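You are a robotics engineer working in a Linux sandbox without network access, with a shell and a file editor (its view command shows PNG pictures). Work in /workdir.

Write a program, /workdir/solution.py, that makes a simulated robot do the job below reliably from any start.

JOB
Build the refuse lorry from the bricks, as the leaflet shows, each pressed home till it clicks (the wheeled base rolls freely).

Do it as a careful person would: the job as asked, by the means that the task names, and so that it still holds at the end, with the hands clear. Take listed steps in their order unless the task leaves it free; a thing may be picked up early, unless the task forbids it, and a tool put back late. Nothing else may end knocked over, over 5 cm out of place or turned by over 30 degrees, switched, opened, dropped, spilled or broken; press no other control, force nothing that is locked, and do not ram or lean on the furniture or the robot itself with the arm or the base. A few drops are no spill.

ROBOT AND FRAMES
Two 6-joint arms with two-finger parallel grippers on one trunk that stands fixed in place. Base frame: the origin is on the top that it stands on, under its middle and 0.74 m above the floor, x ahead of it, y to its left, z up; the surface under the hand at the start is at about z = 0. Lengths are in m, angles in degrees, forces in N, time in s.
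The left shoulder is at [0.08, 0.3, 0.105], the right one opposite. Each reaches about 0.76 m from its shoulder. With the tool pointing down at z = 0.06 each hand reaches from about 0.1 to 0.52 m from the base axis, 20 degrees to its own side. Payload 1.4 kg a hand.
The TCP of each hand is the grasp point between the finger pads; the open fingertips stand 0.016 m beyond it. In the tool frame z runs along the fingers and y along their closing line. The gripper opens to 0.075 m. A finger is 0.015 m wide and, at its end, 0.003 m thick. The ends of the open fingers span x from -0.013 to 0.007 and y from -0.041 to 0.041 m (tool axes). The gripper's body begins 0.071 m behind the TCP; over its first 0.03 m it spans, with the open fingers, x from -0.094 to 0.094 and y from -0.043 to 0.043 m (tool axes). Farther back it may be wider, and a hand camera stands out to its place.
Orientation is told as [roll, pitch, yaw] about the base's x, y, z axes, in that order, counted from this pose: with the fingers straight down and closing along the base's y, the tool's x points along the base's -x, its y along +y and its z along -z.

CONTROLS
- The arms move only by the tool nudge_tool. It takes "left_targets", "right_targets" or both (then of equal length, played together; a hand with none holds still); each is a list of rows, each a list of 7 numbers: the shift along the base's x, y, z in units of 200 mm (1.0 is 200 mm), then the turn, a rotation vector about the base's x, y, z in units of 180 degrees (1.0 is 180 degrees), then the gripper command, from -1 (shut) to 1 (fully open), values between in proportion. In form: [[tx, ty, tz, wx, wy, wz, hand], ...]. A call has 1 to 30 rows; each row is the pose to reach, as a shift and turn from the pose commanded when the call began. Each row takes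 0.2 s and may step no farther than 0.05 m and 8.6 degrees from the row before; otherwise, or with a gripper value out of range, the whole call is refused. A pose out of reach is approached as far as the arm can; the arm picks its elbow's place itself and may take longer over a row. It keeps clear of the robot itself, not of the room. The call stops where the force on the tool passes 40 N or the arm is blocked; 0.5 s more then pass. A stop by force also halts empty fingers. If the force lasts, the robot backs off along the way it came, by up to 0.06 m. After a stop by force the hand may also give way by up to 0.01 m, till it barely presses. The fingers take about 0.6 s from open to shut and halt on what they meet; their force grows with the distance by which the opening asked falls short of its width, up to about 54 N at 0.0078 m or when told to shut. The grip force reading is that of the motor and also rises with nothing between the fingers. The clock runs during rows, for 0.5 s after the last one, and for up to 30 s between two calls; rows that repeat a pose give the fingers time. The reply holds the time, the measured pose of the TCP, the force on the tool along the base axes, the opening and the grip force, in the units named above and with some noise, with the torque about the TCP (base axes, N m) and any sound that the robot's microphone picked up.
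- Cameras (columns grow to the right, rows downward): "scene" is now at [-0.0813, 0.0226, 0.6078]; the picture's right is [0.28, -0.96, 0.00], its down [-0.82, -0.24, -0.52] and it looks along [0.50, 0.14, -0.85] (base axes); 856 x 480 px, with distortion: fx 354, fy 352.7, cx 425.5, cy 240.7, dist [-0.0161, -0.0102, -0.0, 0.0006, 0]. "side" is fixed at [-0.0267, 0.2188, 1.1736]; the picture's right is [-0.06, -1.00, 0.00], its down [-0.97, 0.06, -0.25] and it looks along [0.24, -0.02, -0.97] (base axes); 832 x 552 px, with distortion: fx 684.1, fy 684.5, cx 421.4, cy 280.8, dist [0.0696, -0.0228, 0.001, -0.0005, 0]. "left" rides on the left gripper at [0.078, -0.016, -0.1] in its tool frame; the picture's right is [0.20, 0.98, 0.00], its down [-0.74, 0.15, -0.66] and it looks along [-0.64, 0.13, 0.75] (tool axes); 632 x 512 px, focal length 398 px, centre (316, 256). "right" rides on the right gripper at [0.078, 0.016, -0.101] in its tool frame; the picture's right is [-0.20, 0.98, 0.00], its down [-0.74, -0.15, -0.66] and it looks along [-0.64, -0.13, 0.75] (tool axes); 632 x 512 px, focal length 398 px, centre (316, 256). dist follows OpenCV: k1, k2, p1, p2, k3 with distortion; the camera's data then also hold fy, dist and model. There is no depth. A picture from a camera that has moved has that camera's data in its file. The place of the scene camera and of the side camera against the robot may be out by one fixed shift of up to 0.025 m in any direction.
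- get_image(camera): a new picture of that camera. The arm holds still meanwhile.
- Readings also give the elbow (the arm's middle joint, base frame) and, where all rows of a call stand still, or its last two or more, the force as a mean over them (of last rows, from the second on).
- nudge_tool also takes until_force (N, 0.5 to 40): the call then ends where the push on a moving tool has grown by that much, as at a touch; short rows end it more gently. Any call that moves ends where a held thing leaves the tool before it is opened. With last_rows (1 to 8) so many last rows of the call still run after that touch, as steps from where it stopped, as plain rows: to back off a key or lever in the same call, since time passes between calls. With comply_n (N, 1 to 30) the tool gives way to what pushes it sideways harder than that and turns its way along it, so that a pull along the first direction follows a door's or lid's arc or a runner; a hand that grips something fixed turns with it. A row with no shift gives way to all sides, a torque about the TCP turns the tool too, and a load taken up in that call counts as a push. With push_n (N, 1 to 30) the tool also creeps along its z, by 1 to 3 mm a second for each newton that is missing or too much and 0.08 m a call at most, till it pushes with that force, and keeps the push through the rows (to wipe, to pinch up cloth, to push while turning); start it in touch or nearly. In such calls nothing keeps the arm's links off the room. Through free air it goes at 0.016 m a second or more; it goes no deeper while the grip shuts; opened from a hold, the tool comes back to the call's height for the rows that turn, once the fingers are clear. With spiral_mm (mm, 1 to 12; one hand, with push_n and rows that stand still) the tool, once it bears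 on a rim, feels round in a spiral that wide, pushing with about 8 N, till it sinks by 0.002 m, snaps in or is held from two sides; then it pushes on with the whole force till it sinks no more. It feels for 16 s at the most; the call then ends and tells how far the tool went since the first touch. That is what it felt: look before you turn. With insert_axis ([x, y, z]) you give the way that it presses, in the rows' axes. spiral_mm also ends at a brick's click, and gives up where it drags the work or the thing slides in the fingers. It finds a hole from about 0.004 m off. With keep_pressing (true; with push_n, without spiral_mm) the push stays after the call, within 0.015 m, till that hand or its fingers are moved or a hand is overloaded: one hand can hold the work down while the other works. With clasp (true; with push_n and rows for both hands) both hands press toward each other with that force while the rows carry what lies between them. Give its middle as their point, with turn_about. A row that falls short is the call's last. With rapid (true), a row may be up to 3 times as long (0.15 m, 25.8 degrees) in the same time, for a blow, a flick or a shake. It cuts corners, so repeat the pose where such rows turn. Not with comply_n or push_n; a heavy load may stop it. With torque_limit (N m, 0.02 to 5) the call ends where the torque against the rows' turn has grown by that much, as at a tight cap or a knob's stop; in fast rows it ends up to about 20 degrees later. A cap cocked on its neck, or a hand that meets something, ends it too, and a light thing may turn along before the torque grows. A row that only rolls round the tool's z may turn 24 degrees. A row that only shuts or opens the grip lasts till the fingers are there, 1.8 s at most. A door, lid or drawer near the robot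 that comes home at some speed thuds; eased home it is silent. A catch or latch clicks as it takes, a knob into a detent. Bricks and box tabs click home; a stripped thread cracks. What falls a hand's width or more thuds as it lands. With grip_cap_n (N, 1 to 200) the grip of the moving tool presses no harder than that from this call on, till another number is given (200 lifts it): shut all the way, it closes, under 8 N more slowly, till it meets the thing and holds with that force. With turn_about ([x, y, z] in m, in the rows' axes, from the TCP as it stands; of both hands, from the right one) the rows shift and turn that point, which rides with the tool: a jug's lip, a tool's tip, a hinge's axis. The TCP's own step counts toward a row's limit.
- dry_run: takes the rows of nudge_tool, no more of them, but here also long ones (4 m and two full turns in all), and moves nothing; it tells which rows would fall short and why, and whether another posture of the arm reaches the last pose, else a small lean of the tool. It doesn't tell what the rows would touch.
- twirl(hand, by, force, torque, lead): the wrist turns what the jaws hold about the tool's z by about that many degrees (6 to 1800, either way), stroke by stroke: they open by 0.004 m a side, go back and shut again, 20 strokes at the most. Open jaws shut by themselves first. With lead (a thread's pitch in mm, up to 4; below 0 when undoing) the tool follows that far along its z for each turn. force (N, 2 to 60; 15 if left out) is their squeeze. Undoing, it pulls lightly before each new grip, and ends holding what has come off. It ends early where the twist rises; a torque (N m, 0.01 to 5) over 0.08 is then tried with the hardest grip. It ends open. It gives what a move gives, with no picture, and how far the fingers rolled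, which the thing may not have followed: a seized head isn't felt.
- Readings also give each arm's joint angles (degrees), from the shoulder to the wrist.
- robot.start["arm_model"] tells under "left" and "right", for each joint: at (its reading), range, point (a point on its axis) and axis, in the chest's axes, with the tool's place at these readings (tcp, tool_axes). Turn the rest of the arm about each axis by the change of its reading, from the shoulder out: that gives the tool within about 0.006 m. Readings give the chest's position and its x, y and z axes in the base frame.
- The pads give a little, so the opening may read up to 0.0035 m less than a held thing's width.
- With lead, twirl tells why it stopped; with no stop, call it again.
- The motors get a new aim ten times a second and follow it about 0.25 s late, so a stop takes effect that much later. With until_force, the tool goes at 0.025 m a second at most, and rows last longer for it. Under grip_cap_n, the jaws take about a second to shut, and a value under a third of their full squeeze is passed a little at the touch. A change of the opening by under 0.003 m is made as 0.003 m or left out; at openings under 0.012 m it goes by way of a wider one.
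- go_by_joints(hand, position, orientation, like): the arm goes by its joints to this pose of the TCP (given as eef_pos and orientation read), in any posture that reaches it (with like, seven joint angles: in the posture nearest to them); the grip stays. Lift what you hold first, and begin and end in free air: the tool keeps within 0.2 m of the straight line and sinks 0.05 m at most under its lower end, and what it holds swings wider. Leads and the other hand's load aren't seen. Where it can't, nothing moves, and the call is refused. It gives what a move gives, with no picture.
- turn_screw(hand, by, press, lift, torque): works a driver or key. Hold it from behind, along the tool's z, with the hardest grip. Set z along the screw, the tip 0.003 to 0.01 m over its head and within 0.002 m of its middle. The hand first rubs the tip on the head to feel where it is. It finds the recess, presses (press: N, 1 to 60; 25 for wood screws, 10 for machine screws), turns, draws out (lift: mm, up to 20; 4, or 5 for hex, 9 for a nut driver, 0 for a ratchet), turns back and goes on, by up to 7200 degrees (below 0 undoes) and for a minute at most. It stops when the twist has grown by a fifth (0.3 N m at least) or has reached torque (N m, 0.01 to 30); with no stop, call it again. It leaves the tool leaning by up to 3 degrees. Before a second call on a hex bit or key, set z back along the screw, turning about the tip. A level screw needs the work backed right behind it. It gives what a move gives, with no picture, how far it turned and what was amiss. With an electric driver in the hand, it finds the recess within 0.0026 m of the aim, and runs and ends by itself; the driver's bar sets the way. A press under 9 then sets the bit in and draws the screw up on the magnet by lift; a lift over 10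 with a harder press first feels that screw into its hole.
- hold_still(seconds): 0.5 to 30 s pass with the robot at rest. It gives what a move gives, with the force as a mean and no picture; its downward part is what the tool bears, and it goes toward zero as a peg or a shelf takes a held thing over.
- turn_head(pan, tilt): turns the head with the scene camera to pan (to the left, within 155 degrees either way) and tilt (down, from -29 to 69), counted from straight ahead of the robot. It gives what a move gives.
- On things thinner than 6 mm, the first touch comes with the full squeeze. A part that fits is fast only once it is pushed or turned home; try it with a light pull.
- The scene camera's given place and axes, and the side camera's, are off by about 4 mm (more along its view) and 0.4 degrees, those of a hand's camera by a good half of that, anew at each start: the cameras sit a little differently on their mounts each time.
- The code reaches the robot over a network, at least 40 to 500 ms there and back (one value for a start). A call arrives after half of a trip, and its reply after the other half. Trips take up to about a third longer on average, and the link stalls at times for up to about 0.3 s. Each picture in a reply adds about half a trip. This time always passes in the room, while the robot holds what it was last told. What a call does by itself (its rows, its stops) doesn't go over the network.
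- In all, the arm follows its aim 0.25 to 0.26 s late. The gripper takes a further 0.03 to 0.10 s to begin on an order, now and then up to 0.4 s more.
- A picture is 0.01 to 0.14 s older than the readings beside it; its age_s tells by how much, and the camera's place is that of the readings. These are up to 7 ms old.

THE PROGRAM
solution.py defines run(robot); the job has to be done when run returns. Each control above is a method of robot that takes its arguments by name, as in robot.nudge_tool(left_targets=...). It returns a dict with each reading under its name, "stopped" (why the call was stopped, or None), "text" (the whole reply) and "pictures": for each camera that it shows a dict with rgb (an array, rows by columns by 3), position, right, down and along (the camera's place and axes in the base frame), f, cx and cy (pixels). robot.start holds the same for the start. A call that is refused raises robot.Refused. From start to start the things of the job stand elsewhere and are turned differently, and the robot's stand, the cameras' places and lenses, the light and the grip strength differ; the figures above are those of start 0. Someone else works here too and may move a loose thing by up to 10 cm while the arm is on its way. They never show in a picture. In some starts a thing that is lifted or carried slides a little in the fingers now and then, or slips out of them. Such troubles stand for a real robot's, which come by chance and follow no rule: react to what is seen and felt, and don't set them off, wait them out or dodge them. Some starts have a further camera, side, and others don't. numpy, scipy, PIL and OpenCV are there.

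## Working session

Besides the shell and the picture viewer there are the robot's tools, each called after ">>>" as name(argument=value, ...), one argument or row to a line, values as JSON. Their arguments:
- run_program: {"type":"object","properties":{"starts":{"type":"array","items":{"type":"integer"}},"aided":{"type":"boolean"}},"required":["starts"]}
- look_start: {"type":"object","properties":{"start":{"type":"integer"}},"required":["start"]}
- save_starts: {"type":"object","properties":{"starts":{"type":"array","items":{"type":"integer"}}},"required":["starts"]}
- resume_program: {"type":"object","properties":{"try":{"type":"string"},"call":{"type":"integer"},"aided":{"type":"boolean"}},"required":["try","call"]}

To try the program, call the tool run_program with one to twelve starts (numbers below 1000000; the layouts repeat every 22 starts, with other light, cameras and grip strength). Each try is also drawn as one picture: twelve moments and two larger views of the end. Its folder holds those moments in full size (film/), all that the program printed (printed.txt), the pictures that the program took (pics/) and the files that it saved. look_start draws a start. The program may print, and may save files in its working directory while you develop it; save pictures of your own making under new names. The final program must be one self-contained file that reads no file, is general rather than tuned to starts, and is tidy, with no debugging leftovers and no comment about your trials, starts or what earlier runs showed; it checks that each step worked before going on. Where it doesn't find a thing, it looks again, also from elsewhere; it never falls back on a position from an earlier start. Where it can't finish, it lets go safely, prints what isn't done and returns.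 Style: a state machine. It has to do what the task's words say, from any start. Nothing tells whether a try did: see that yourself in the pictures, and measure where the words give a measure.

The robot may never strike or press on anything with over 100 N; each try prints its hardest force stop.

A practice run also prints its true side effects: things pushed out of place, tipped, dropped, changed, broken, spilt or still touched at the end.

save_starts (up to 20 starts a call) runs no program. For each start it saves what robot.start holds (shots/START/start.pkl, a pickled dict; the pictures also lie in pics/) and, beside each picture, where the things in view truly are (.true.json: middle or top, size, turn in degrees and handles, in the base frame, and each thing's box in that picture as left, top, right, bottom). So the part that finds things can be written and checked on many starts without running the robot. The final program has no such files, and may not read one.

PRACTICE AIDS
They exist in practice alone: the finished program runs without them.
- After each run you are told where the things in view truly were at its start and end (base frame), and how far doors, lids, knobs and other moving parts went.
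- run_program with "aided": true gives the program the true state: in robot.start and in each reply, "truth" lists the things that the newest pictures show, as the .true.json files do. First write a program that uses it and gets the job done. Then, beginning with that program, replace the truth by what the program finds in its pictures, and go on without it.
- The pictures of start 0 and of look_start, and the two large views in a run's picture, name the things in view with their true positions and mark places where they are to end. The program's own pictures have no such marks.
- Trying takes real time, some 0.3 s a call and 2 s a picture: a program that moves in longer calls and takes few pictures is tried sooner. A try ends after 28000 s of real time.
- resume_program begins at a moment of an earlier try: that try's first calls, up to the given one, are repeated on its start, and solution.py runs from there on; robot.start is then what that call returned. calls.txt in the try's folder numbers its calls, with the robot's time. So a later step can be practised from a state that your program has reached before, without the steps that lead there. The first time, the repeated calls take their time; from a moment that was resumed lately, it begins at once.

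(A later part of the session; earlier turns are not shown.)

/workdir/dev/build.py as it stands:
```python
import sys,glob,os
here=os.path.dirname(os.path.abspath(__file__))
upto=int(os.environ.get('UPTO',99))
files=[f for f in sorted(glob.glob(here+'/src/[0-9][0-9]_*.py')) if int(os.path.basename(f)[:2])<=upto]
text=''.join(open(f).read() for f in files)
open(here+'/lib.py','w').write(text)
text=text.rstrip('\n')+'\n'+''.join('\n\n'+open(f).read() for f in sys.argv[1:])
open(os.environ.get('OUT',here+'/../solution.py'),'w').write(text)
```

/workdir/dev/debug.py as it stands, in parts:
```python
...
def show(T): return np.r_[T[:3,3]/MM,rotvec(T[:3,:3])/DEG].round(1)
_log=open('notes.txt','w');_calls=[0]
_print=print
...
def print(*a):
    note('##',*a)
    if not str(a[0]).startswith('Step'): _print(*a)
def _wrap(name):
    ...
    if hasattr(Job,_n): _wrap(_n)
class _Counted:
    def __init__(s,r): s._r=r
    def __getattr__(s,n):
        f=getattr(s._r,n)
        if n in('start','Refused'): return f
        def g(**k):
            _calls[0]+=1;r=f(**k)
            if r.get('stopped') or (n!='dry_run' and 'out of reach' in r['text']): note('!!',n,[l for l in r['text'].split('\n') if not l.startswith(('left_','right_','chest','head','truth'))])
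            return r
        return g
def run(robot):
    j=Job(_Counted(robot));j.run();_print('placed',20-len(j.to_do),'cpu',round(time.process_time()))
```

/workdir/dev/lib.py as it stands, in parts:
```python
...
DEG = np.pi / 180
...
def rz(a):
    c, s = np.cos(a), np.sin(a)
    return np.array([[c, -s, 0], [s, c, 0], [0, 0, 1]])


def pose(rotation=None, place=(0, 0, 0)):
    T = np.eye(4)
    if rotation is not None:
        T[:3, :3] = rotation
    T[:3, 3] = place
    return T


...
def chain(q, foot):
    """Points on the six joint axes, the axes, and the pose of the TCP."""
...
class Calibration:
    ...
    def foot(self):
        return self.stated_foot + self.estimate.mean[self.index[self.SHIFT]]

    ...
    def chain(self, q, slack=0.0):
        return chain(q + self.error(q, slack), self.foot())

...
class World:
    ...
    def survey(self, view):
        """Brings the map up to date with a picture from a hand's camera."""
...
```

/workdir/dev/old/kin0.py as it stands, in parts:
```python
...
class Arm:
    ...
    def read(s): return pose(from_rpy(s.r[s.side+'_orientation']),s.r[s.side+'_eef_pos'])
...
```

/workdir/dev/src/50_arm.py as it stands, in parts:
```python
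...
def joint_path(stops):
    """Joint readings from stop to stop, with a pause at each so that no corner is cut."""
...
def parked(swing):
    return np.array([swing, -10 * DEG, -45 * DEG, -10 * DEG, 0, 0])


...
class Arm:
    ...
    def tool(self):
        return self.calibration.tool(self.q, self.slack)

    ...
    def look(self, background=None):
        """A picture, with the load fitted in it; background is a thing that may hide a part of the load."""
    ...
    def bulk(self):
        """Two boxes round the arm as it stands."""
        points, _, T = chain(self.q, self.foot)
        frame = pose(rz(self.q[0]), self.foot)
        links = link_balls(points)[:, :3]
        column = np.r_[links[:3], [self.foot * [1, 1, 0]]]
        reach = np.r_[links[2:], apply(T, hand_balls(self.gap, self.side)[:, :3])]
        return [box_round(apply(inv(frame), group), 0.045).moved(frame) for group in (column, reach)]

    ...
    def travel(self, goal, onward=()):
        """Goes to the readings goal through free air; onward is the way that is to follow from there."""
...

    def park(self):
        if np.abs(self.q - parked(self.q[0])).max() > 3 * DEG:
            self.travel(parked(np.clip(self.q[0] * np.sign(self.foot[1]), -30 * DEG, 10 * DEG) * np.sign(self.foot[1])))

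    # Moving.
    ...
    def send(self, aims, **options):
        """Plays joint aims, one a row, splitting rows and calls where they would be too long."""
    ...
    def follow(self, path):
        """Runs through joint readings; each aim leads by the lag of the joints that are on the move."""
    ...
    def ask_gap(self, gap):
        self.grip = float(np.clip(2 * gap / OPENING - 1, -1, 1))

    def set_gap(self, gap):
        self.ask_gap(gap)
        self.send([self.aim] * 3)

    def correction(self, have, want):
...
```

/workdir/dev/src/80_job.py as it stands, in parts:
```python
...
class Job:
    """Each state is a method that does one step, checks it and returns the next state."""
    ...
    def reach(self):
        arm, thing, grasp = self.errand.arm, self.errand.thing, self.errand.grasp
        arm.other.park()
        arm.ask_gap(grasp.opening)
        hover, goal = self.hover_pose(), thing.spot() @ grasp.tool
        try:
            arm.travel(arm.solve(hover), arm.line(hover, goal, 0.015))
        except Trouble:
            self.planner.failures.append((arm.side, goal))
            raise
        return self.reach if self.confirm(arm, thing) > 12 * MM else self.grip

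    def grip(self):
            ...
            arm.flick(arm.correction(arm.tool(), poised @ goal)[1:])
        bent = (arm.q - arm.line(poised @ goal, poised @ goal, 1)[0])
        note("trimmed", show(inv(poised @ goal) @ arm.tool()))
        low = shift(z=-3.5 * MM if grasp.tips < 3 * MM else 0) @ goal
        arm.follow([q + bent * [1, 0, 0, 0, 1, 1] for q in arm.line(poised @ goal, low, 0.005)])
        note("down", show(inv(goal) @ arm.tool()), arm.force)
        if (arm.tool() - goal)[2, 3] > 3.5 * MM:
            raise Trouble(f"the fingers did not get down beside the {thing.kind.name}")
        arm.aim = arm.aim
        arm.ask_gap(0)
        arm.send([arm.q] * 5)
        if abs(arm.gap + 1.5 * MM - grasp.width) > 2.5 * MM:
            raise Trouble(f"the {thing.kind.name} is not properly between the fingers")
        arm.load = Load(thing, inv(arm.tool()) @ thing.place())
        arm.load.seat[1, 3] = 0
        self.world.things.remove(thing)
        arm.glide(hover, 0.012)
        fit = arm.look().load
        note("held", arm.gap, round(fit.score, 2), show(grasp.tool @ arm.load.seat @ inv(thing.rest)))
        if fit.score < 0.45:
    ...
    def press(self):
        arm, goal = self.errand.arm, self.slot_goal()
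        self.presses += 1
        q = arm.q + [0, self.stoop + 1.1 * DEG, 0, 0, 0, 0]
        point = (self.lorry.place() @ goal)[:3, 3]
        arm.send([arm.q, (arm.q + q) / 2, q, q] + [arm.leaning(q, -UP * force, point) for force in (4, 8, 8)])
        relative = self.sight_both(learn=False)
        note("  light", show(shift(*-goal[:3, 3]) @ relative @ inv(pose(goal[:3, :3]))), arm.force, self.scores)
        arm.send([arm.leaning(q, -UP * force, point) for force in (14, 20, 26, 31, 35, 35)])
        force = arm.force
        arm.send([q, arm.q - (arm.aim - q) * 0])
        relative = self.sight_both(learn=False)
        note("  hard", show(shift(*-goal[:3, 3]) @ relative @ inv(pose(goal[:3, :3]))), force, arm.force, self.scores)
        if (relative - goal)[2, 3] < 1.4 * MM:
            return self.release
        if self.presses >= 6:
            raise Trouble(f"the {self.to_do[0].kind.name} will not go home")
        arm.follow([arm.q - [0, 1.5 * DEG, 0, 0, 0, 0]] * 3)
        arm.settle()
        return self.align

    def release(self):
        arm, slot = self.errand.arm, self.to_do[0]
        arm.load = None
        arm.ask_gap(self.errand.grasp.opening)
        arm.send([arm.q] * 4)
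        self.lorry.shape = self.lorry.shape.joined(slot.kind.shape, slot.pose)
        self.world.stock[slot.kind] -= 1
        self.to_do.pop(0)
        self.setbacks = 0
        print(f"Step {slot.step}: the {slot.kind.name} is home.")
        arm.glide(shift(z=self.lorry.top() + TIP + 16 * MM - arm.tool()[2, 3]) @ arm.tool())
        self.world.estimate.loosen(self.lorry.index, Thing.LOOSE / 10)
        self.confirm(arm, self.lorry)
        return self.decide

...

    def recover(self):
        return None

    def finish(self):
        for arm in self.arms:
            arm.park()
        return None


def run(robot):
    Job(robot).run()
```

View /workdir/runs/026_start9/film.png

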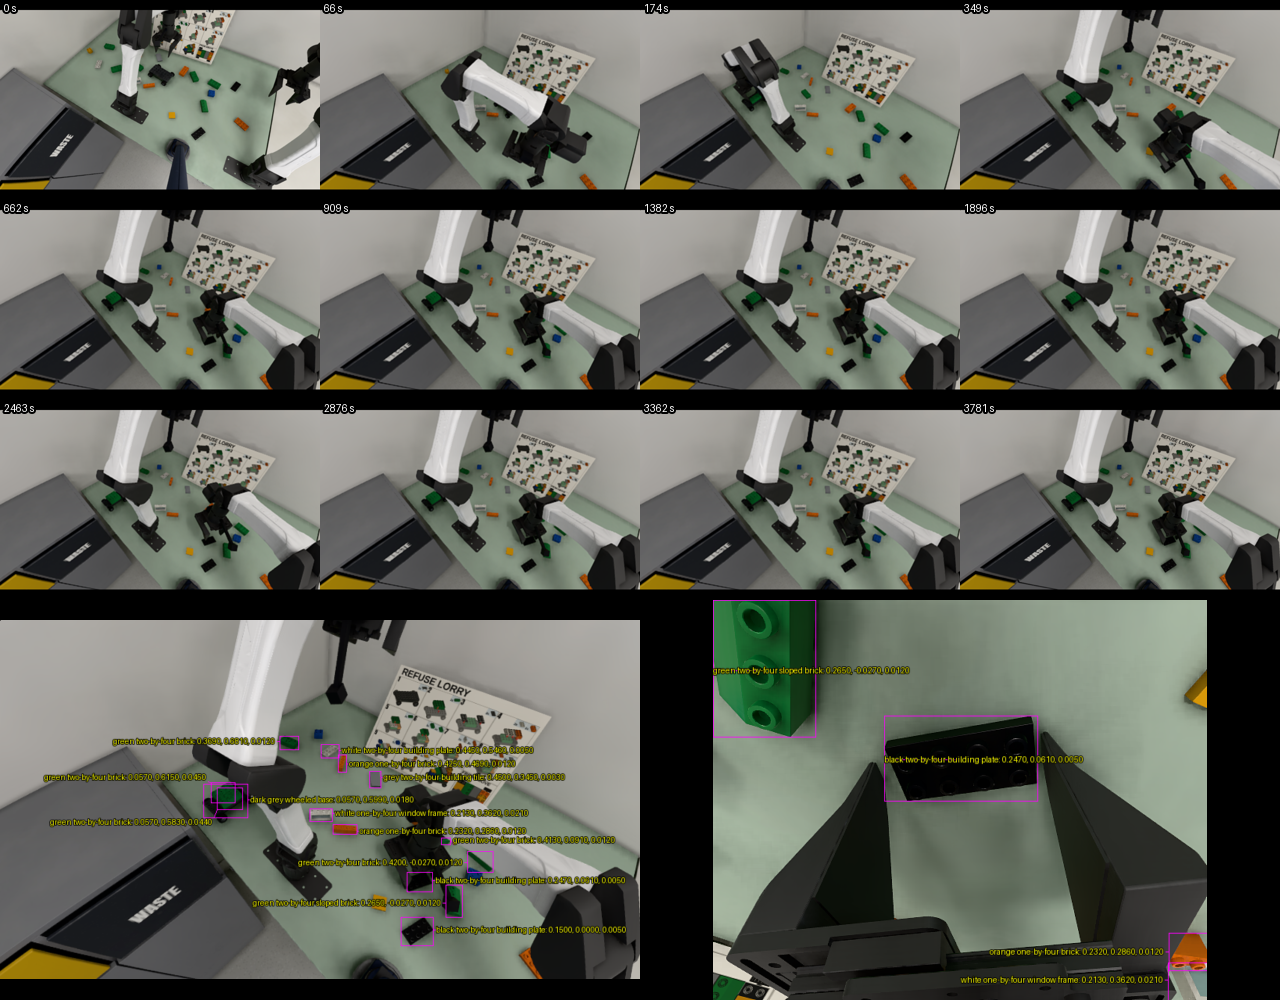

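```bash
cd /workdir && python3 - <<'E'
import re,numpy as np
np.set_printoptions(precision=2,suppress=True,linewidth=200)
L=open('runs/026_start9/notes.txt').read().split('\n')
nums=lambda s:[float(x) for x in re.findall(r'-?\d+\.\d*',s.split(']',1)[1])]
R=[];cur={}
for l in L:
    for k in('poised','trimmed','down','held','put '):
        if '] '+k in l:
            cur[k]=nums(l)
            if k=='put ': R.append(cur);cur={}
R=R[15:]
for k in('poised','trimmed','down','held','put '):
    A=np.array([r[k] for r in R]);print(k,A.mean(0),A.std(0),A.min(0),A.max(0),sep='\n   ')
for r in R[::6]+R[-4:]: print(np.array(r['trimmed'][:5]),np.array(r['down'])[[0,1,2,3,4,8]],np.array(r['held'][1:]))
E
```

```text
poised
   [ 2.77  1.78 -1.67  0.15 -0.06 -0.06]
   [0.93 0.85 1.12 0.08 0.2  0.12]
   [ 0.7 -0.8 -3.9 -0.1 -0.5 -0.3]
   [5.3 3.8 3.3 0.3 0.8 0.3]
trimmed
   [-0.    0.04  0.85  0.71 -0.67  0.14]
   [1.04 0.5  3.01 0.49 0.33 0.18]
   [-2.  -1.2 -4.  -0.7 -1.4 -0.2]
   [ 4.6  1.1 10.2  1.5  0.5  0.7]
down
   [ 1.96  0.28 -1.81  0.7  -0.11  0.14  0.81  0.43  5.53]
   [0.92 0.6  0.63 0.49 0.16 0.19 0.62 0.75 1.26]
   [-0.6 -1.4 -3.5 -0.7 -0.6 -0.2 -1.9 -1.4 -0.1]
   [ 4.8  2.  -0.6  1.6  0.3  0.7  2.7  2.4  8.4]
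held
   [ 0.06  0.65 -1.57 -2.4  -1.59  0.7  -0.55 -0.08]
   [0.   0.01 0.37 1.02 0.55 0.25 0.53 0.28]
   [ 0.06  0.6  -2.1  -5.4  -3.   -0.1  -2.   -1.3 ]
   [ 0.06  0.68 -0.9   0.4  -0.6   1.4   0.7   0.5 ]
put 
   [ 1.49  0.8  -0.6  -0.13 -0.09  0.   -0.11  0.35  2.02]
   [0.97 0.78 0.47 0.12 0.23 0.15 0.6  0.72 1.43]
   [-0.4 -1.6 -2.4 -0.4 -0.5 -0.5 -1.6 -1.3 -0.2]
   [3.8 3.2 0.2 0.2 1.  0.4 1.8 2.9 6.5]
[-0.9 -0.6 -2.8  0.4 -0.8] [ 0.6 -0.7 -1.8  0.4  0.   5.3] [ 0.66 -1.7  -1.2  -1.6   0.1  -0.6   0.  ]
[ 0.4 -0.4  1.   0.  -0. ] [ 0.9  0.3 -1.5  0.  -0.   5.7] [ 0.65 -1.8  -0.9  -1.1   0.5   0.2  -0.3 ]
[ 0.1 -0.5 -2.6 -0.5 -0.6] [ 0.6 -0.6 -1.  -0.4  0.   4.1] [ 0.62 -1.8  -0.9  -0.8   0.5   0.5  -0.4 ]
[-1.   0.2 -1.7  0.3 -0.4] [ 0.4  0.7 -1.4  0.3 -0.   3.7] [ 0.65 -1.9  -0.9  -1.4   0.5  -0.3  -0.2 ]
[-1.   0.4 -2.8  1.  -0.5] [-0.2  0.7 -2.   1.  -0.   4.5] [ 0.67 -1.8  -0.5  -1.8   0.4  -1.2  -0.5 ]
[-0.1  1.1  0.7  0.8 -1.1] [ 2.9  1.1 -1.6  0.7 -0.   5.5] [ 0.65 -2.   -3.4  -1.4   0.5  -0.6  -0.2 ]
[ 1.4 -0.3  3.4  1.   0.1] [ 1.8 -0.1 -1.4  1.   0.1  5. ] [ 0.65 -1.9  -1.9  -1.3   0.7  -1.   -0.4 ]
[-0.3  0.2 -1.7 -0.2 -0.8] [ 0.8  0.2 -0.6 -0.2 -0.2  0.8] [ 0.65 -2.1  -0.5  -0.7   0.8   0.3  -0.1 ]
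[-0.1  0.7 -3.2  1.  -0.5] [ 1.5  1.  -1.6  0.9 -0.   5.8] [ 0.64 -1.9  -2.1  -1.5   0.6  -1.   -0.1 ]
[ 0.   0.5  1.2  1.  -0.7] [ 1.7  0.5 -1.5  1.  -0.1  5.5] [ 0.64 -2.   -1.9  -1.4   0.8  -1.   -0.3 ]
[-0.2  0.4 -0.8  0.4 -0.8] [ 2.   0.6 -0.8  0.4  0.   7.2] [ 0.64 -2.   -2.1  -0.7   0.5  -0.2  -0.2 ]
[-0.7 -0.1 -2.1  1.  -0.7] [ 1.5 -0.1 -1.9  1.   0.1  6.2] [ 0.65 -1.9  -2.   -1.2   1.1  -0.7  -0.2 ]
[ 0.7 -0.4  2.2  0.8 -0.7] [ 1.3 -0.4 -1.3  0.7 -0.2  4.8] [ 0.66 -1.8  -1.6  -1.1   0.9  -0.5   0.2 ]
[ 0.2  1.   2.1  0.4 -0.6] [ 2.7  1.1 -1.5  0.3 -0.   6.6] [ 0.65 -1.7  -3.5  -1.    0.6   0.1   0.1 ]
[ 1.2  0.1  2.7  1.4 -0.7] [ 1.7  0.2 -2.3  1.4 -0.2  6.2] [ 0.66 -1.6  -2.3  -1.8   0.   -1.4   0.3 ]
[-0.2 -0.5  0.4  1.  -0.6] [ 2.2  0.1 -1.9  0.9 -0.2  5.3] [ 0.64 -1.4  -2.8  -1.8   0.5  -0.8  -0.5 ]
[-0.7  0.1  1.   0.8 -0.9] [ 3.2  0.7 -2.4  1.  -0.1  6.1] [ 0.63 -1.4  -4.4  -1.9   0.7  -0.7   0.1 ]
[ 0.5  0.8  0.3  0.7 -0.8] [ 3.3  1.6 -2.   0.6 -0.1  5.4] [ 0.64 -1.3  -3.8  -1.8   0.5  -0.3   0.3 ]
[-0.1 -1.1  3.6  0.8 -0.8] [ 1.9 -0.8 -2.1  0.8 -0.2  6.2] [ 0.63 -1.2  -2.5  -1.4   0.8  -0.3   0.4 ]
[-0.5  1.1  0.2  0.3 -0.8] [ 2.9  0.6 -2.   0.3 -0.2  6.3] [ 0.64 -1.2  -3.8  -1.8   0.6  -0.1  -0.1 ]
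[ 3.  -0.5  8.3  0.1 -0.5] [ 2.6  0.4 -1.4  0.1 -0.1  5.6] [ 0.62 -1.1  -3.2  -1.3   0.8   0.3  -0.3 ]
[-0.6 -1.   4.5  0.4 -0.7] [ 2.3 -0.5 -2.1  0.4 -0.1  6.4] [ 0.62 -1.1  -2.6  -1.8   0.8  -0.2  -0.2 ]
[ 0.4  0.7  2.8  0.8 -0.6] [ 3.2  0.9 -3.   0.8 -0.1  6.1] [ 0.62 -1.   -3.8  -2.5   0.5  -0.6   0.3 ]
[-0.6 -0.4 -0.1  0.8 -1.1] [ 4.8 -0.2 -2.5  0.8  0.   5.6] [ 0.62 -0.9  -5.4  -2.4   0.7  -0.7   0.4 ]
[ 3.  -0.4 10.2  1.  -0.8] [ 2.7 -0.2 -2.9  1.  -0.2  5.3] [ 0.66 -0.9  -3.2  -2.8   0.7  -0.7  -0.1 ]
[ 0.2 -0.7  3.1  0.5 -1.2] [ 3.1 -0.5 -2.8  0.4 -0.2  5.5] [ 0.65 -0.9  -3.9  -2.1   0.7   0.    0.3 ]
[-0.9  0.1  3.4  0.9 -1.4] [ 3.   0.2 -2.7  0.9 -0.3  7. ] [ 0.63 -0.9  -3.   -2.6   1.   -0.6  -0.1 ]
[ 4.4 -0.3  9.   1.2 -0.1] [ 1.9 -0.2 -2.9  1.2 -0.6  6.3] [ 0.65 -0.9  -2.   -3.    1.2  -1.1  -0.3 ]
[ 3.  -0.4 10.2  1.  -0.8] [ 2.7 -0.2 -2.9  1.  -0.2  5.3] [ 0.66 -0.9  -3.2  -2.8   0.7  -0.7  -0.1 ]
```

```bash
cd /workdir && python3 - <<'E'
import re
def sub(f,a,b):
    s=open(f).read();assert s.count(a)==1,(f,a,s.count(a));open(f,'w').write(s.replace(a,b))
A='dev/src/50_arm.py';J='dev/src/80_job.py'
sub(A,'''        """Two boxes round the arm as it stands."""
        points, _, T = chain(self.q, self.foot)
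        frame = pose(rz(self.q[0]), self.foot)
''','''        """Two boxes round the arm as it stands parked, which it does whenever the other one moves."""
        points, _, T = chain(self.parking(), self.foot)
        frame = pose(rz(self.parking()[0]), self.foot)
''')
sub(A,'''    def park(self):
        if np.abs(self.q - parked(self.q[0])).max() > 3 * DEG:
            self.travel(parked(np.clip(self.q[0] * np.sign(self.foot[1]), -30 * DEG, 10 * DEG) * np.sign(self.foot[1])))
''','''    def parking(self):
        return parked(0.0)

    def park(self):
        if np.abs(self.q - self.parking()).max() > 3 * DEG:
            self.travel(self.parking())
''')
sub(A,'''    def set_gap(self, gap):
        self.ask_gap(gap)
        self.send([self.aim] * 3)
''','''    def set_gap(self, gap):
        self.ask_gap(gap)
        self.send([self.q] * 5)
''')
sub(J,'''        arm.aim = arm.aim
        arm.ask_gap(0)
        arm.send([arm.q] * 5)
''','''        arm.set_gap(0)
''')
sub(J,'''        arm.ask_gap(grasp.opening)
        arm.send([arm.q] * 4)
''','''        arm.set_gap(grasp.opening)
''')
sub(J,'''        arm.ask_gap(self.errand.grasp.opening)
        arm.send([arm.q] * 4)
''','''        arm.set_gap(self.errand.grasp.opening)
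''')
sub(J,"arm.send([q, arm.q - (arm.aim - q) * 0])","arm.send([q, arm.q])")
sub(J,'''    def recover(self):
        return None
''','''    def recover(self):
        if self.errand is None:
            return None
        arm = self.errand.arm
        if arm.load is not None:
            return None
        arm.set_gap(self.errand.grasp.opening)
        if arm.tool()[2, 3] < 0.1:
            arm.follow(joint_path([arm.q, arm.q - [0, 10 * DEG, 0, 0, 0, 0]]))
        self.world.survey(arm.look())
        return self.decide
''')
D='dev/debug.py'
sub(D,"    if not str(a[0]).startswith('Step'): _print(*a)","    if str(a[0]).startswith('Step'): _calls[1]=_calls[0]\n    elif not str(a[0]).startswith('Not done'): _print(f'[{_calls[0]}]',*a)")
sub(D,"_calls=[0]","_calls=[0,60]")
sub(D,"            _calls[0]+=1;r=f(**k)","            _calls[0]+=1\n            if _calls[0]-_calls[1]>220: raise _Cap\n            r=f(**k)")
sub(D,"class _Counted:","class _Cap(Exception): pass\nclass _Counted:")
sub(D,"    j=Job(_Counted(robot));j.run();_print(","    j=Job(_Counted(robot))\n    try: j.run()\n    except _Cap: _print('CAP')\n    _print(")
E
python3 dev/build.py dev/debug.py; rm -rf runs/026_start9/pics
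```

```text
(no output)
```

>>> run_program(
  starts=[9,0,12],
)

```text
start 9: the program ran to its end; ended at 219 s after 108 calls; force stops 0; side effects: lorry is still touched; picture: runs/027_start9/film.png
truly, at the start (base frame, m): dark grey wheeled base middle [0.329, 0.262, 0.018], turned 81.0 degrees; green two-by-four brick middle [0.318, 0.416, 0.012], turned -102.0 degrees; green two-by-four brick middle [0.42, -0.027, 0.012], turned -99.0 degrees; black two-by-four building plate middle [0.47, -0.139, 0.005], turned -14.0 degrees; black two-by-four building plate middle [0.12, -0.053, 0.005], turned 154.0 degrees; orange two-by-four brick middle [0.42, 0.158, 0.012], turned -5.0 degrees; white two-by-four building plate middle [0.218, 0.646, 0.005], turned -152.0 degrees; white two-by-four building plate middle [0.445, 0.546, 0.005], turned -179.0 degrees; green two-by-four brick middle [0.369, 0.681, 0.012], turned 104.0 degrees; green two-by-four brick middle [0.24, 0.519, 0.012], turned -40.0 degrees; green two-by-four sloped brick middle [0.265, -0.027, 0.012], turned -60.0 degrees; green two-by-four brick middle [0.413, 0.091, 0.012], turned 43.0 degrees; orange one-by-four brick middle [0.425, 0.469, 0.012], turned -150.0 degrees; orange one-by-four brick middle [0.232, 0.286, 0.012], turned 129.0 degrees; white one-by-four window frame middle [0.213, 0.362, 0.021], turned -43.0 degrees; grey two-by-four building tile middle [0.45, 0.345, 0.003], turned -138.0 degrees
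truly, at the end (base frame, m): dark grey wheeled base middle [0.054, 0.594, 0.018], turned -179.0 degrees; green two-by-four brick middle [0.318, 0.416, 0.012], turned -102.0 degrees; green two-by-four brick middle [0.42, -0.027, 0.012], turned -99.0 degrees; black two-by-four building plate middle [0.47, -0.139, 0.005], turned -14.0 degrees; black two-by-four building plate middle [0.12, -0.053, 0.005], turned 154.0 degrees; orange two-by-four brick middle [0.42, 0.158, 0.012], turned -5.0 degrees; white two-by-four building plate middle [0.218, 0.646, 0.005], turned -152.0 degrees; white two-by-four building plate middle [0.445, 0.546, 0.005], turned -179.0 degrees; green two-by-four brick middle [0.369, 0.681, 0.012], turned 104.0 degrees; green two-by-four brick middle [0.053, 0.57, 0.05], turned 2.0 degrees; green two-by-four sloped brick middle [0.265, -0.027, 0.012], turned -60.0 degrees; green two-by-four brick middle [0.413, 0.091, 0.012], turned 43.0 degrees; orange one-by-four brick middle [0.425, 0.469, 0.012], turned -150.0 degrees; orange one-by-four brick middle [0.232, 0.286, 0.012], turned 129.0 degrees; white one-by-four window frame middle [0.213, 0.362, 0.021], turned -43.0 degrees; grey two-by-four building tile middle [0.45, 0.345, 0.003], turned -138.0 degrees
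[25] search: the left arm has no free way
[108] bring: the lorry is not where it was
placed 0 cpu 12

start 0: the program ran to its end; ended at 1254 s after 934 calls; force stops 0; side effects: none; picture: runs/027_start0/film.png
truly, at the start (base frame, m): dark grey wheeled base middle [0.351, 0.19, 0.018], turned 114.0 degrees; green two-by-four brick middle [0.255, 0.603, 0.012], turned -91.0 degrees; green two-by-four brick middle [0.35, 0.018, 0.012], turned -77.0 degrees; black two-by-four building plate middle [0.113, -0.093, 0.005], turned 135.0 degrees; black two-by-four building plate middle [0.42, -0.242, 0.005], turned 108.0 degrees; orange two-by-four brick middle [0.206, 0.135, 0.012], turned 98.0 degrees; white two-by-four building plate middle [0.195, 0.364, 0.005], turned -78.0 degrees; white two-by-four building plate middle [0.387, 0.694, 0.005], turned 111.0 degrees; green two-by-four brick middle [0.462, 0.745, 0.012], turned 119.0 degrees; green two-by-four brick middle [0.476, 0.385, 0.012], turned 104.0 degrees; green two-by-four sloped brick middle [0.48, 0.112, 0.012], turned -131.0 degrees; green two-by-four brick middle [0.07, 0.169, 0.012], turned 23.0 degrees; orange one-by-four brick middle [0.496, 0.55, 0.012], turned 103.0 degrees; orange one-by-four brick middle [0.127, 0.642, 0.012], turned -109.0 degrees; white one-by-four window frame middle [0.322, 0.515, 0.021], turned -163.0 degrees; grey two-by-four building tile middle [0.493, 0.196, 0.003], turned 122.0 degrees
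truly, at the end (base frame, m): dark grey wheeled base middle [0.362, 0.205, 0.018], turned 72.0 degrees; green two-by-four brick middle [0.378, 0.2, 0.07], turned 72.0 degrees; green two-by-four brick middle [0.347, 0.21, 0.044], turned -108.0 degrees; black two-by-four building plate middle [0.377, 0.251, 0.038], turned -18.0 degrees; black two-by-four building plate middle [0.348, 0.159, 0.037], turned 162.0 degrees; orange two-by-four brick middle [0.348, 0.159, 0.051], turned 162.0 degrees; white two-by-four building plate middle [0.357, 0.19, 0.057], turned -18.0 degrees; white two-by-four building plate middle [0.367, 0.22, 0.057], turned -18.0 degrees; green two-by-four brick middle [0.358, 0.19, 0.089], turned -18.0 degrees; green two-by-four brick middle [0.377, 0.2, 0.044], turned 72.0 degrees; green two-by-four sloped brick middle [0.368, 0.22, 0.089], turned 72.0 degrees; green two-by-four brick middle [0.347, 0.21, 0.07], turned 72.0 degrees; orange one-by-four brick middle [0.351, 0.167, 0.089], turned -17.0 degrees; orange one-by-four brick middle [0.351, 0.167, 0.07], turned -18.0 degrees; white one-by-four window frame middle [0.346, 0.152, 0.08], turned -18.0 degrees; grey two-by-four building tile middle [0.358, 0.19, 0.1], turned -18.0 degrees
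[283] reach: the left arm has no free way
[570] grip: the way to the orange 1x4 brick is no longer free
[786] release: the wheeled base is not where it was
placed 20 cpu 44

start 12: the program ran to its end; ended at 1105 s after 777 calls; force stops 0; side effects: lorry is still touched; picture: runs/027_start12/film.png
truly, at the start (base frame, m): dark grey wheeled base middle [0.314, -0.135, 0.018], turned 73.0 degrees; green two-by-four brick middle [0.164, 0.086, 0.012], turned -136.0 degrees; green two-by-four brick middle [0.36, -0.485, 0.012], turned -32.0 degrees; black two-by-four building plate middle [0.425, -0.191, 0.005], turned -56.0 degrees; black two-by-four building plate middle [0.183, -0.416, 0.005], turned -85.0 degrees; orange two-by-four brick middle [0.379, 0.024, 0.012], turned -42.0 degrees; white two-by-four building plate middle [0.085, 0.106, 0.005], turned -65.0 degrees; white two-by-four building plate middle [0.261, 0.025, 0.005], turned -66.0 degrees; green two-by-four brick middle [0.208, 0.377, 0.012], turned -80.0 degrees; green two-by-four brick middle [0.361, 0.32, 0.012], turned -4.0 degrees; green two-by-four sloped brick middle [0.365, -0.384, 0.012], turned 92.0 degrees; green two-by-four brick middle [0.279, -0.272, 0.012], turned 98.0 degrees; orange one-by-four brick middle [0.434, 0.118, 0.012], turned 9.0 degrees; orange one-by-four brick middle [0.354, 0.205, 0.012], turned -76.0 degrees; white one-by-four window frame middle [0.239, 0.137, 0.021], turned 85.0 degrees; grey two-by-four building tile middle [0.518, 0.186, 0.003], turned -27.0 degrees
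truly, at the end (base frame, m): dark grey wheeled base middle [0.285, -0.112, 0.018], turned 139.0 degrees; green two-by-four brick middle [0.295, -0.1, 0.044], turned 139.0 degrees; green two-by-four brick middle [0.274, -0.124, 0.07], turned 139.0 degrees; black two-by-four building plate middle [0.248, -0.081, 0.037], turned 49.0 degrees; black two-by-four building plate middle [0.321, -0.144, 0.037], turned -131.0 degrees; orange two-by-four brick middle [0.321, -0.143, 0.051], turned -131.0 degrees; white two-by-four building plate middle [0.273, -0.102, 0.057], turned 49.0 degrees; white two-by-four building plate middle [0.297, -0.123, 0.057], turned -131.0 degrees; green two-by-four brick middle [0.297, -0.122, 0.09], turned 49.0 degrees; green two-by-four brick middle [0.295, -0.1, 0.07], turned -41.0 degrees; green two-by-four sloped brick middle [0.273, -0.101, 0.09], turned 139.0 degrees; green two-by-four brick middle [0.274, -0.124, 0.044], turned 139.0 degrees; orange one-by-four brick middle [0.315, -0.138, 0.07], turned -131.0 degrees; orange one-by-four brick middle [0.317, -0.138, 0.094], turned 50.0 degrees; white one-by-four window frame middle [0.239, 0.137, 0.021], turned 85.0 degrees; grey two-by-four building tile middle [0.518, 0.186, 0.003], turned -27.0 degrees
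[30] search: the right arm has no free way
[55] search: the left arm has no free way
[55] search: the left arm has no free way
[171] grip: the fingers did not get down beside the black plate
[182] grip: the fingers did not get down beside the black plate
[194] grip: the black plate is not properly between the fingers
[235] reach: the right arm has no free way
[777] press: the orange 1x4 brick will not go home
placed 12 cpu 41
```

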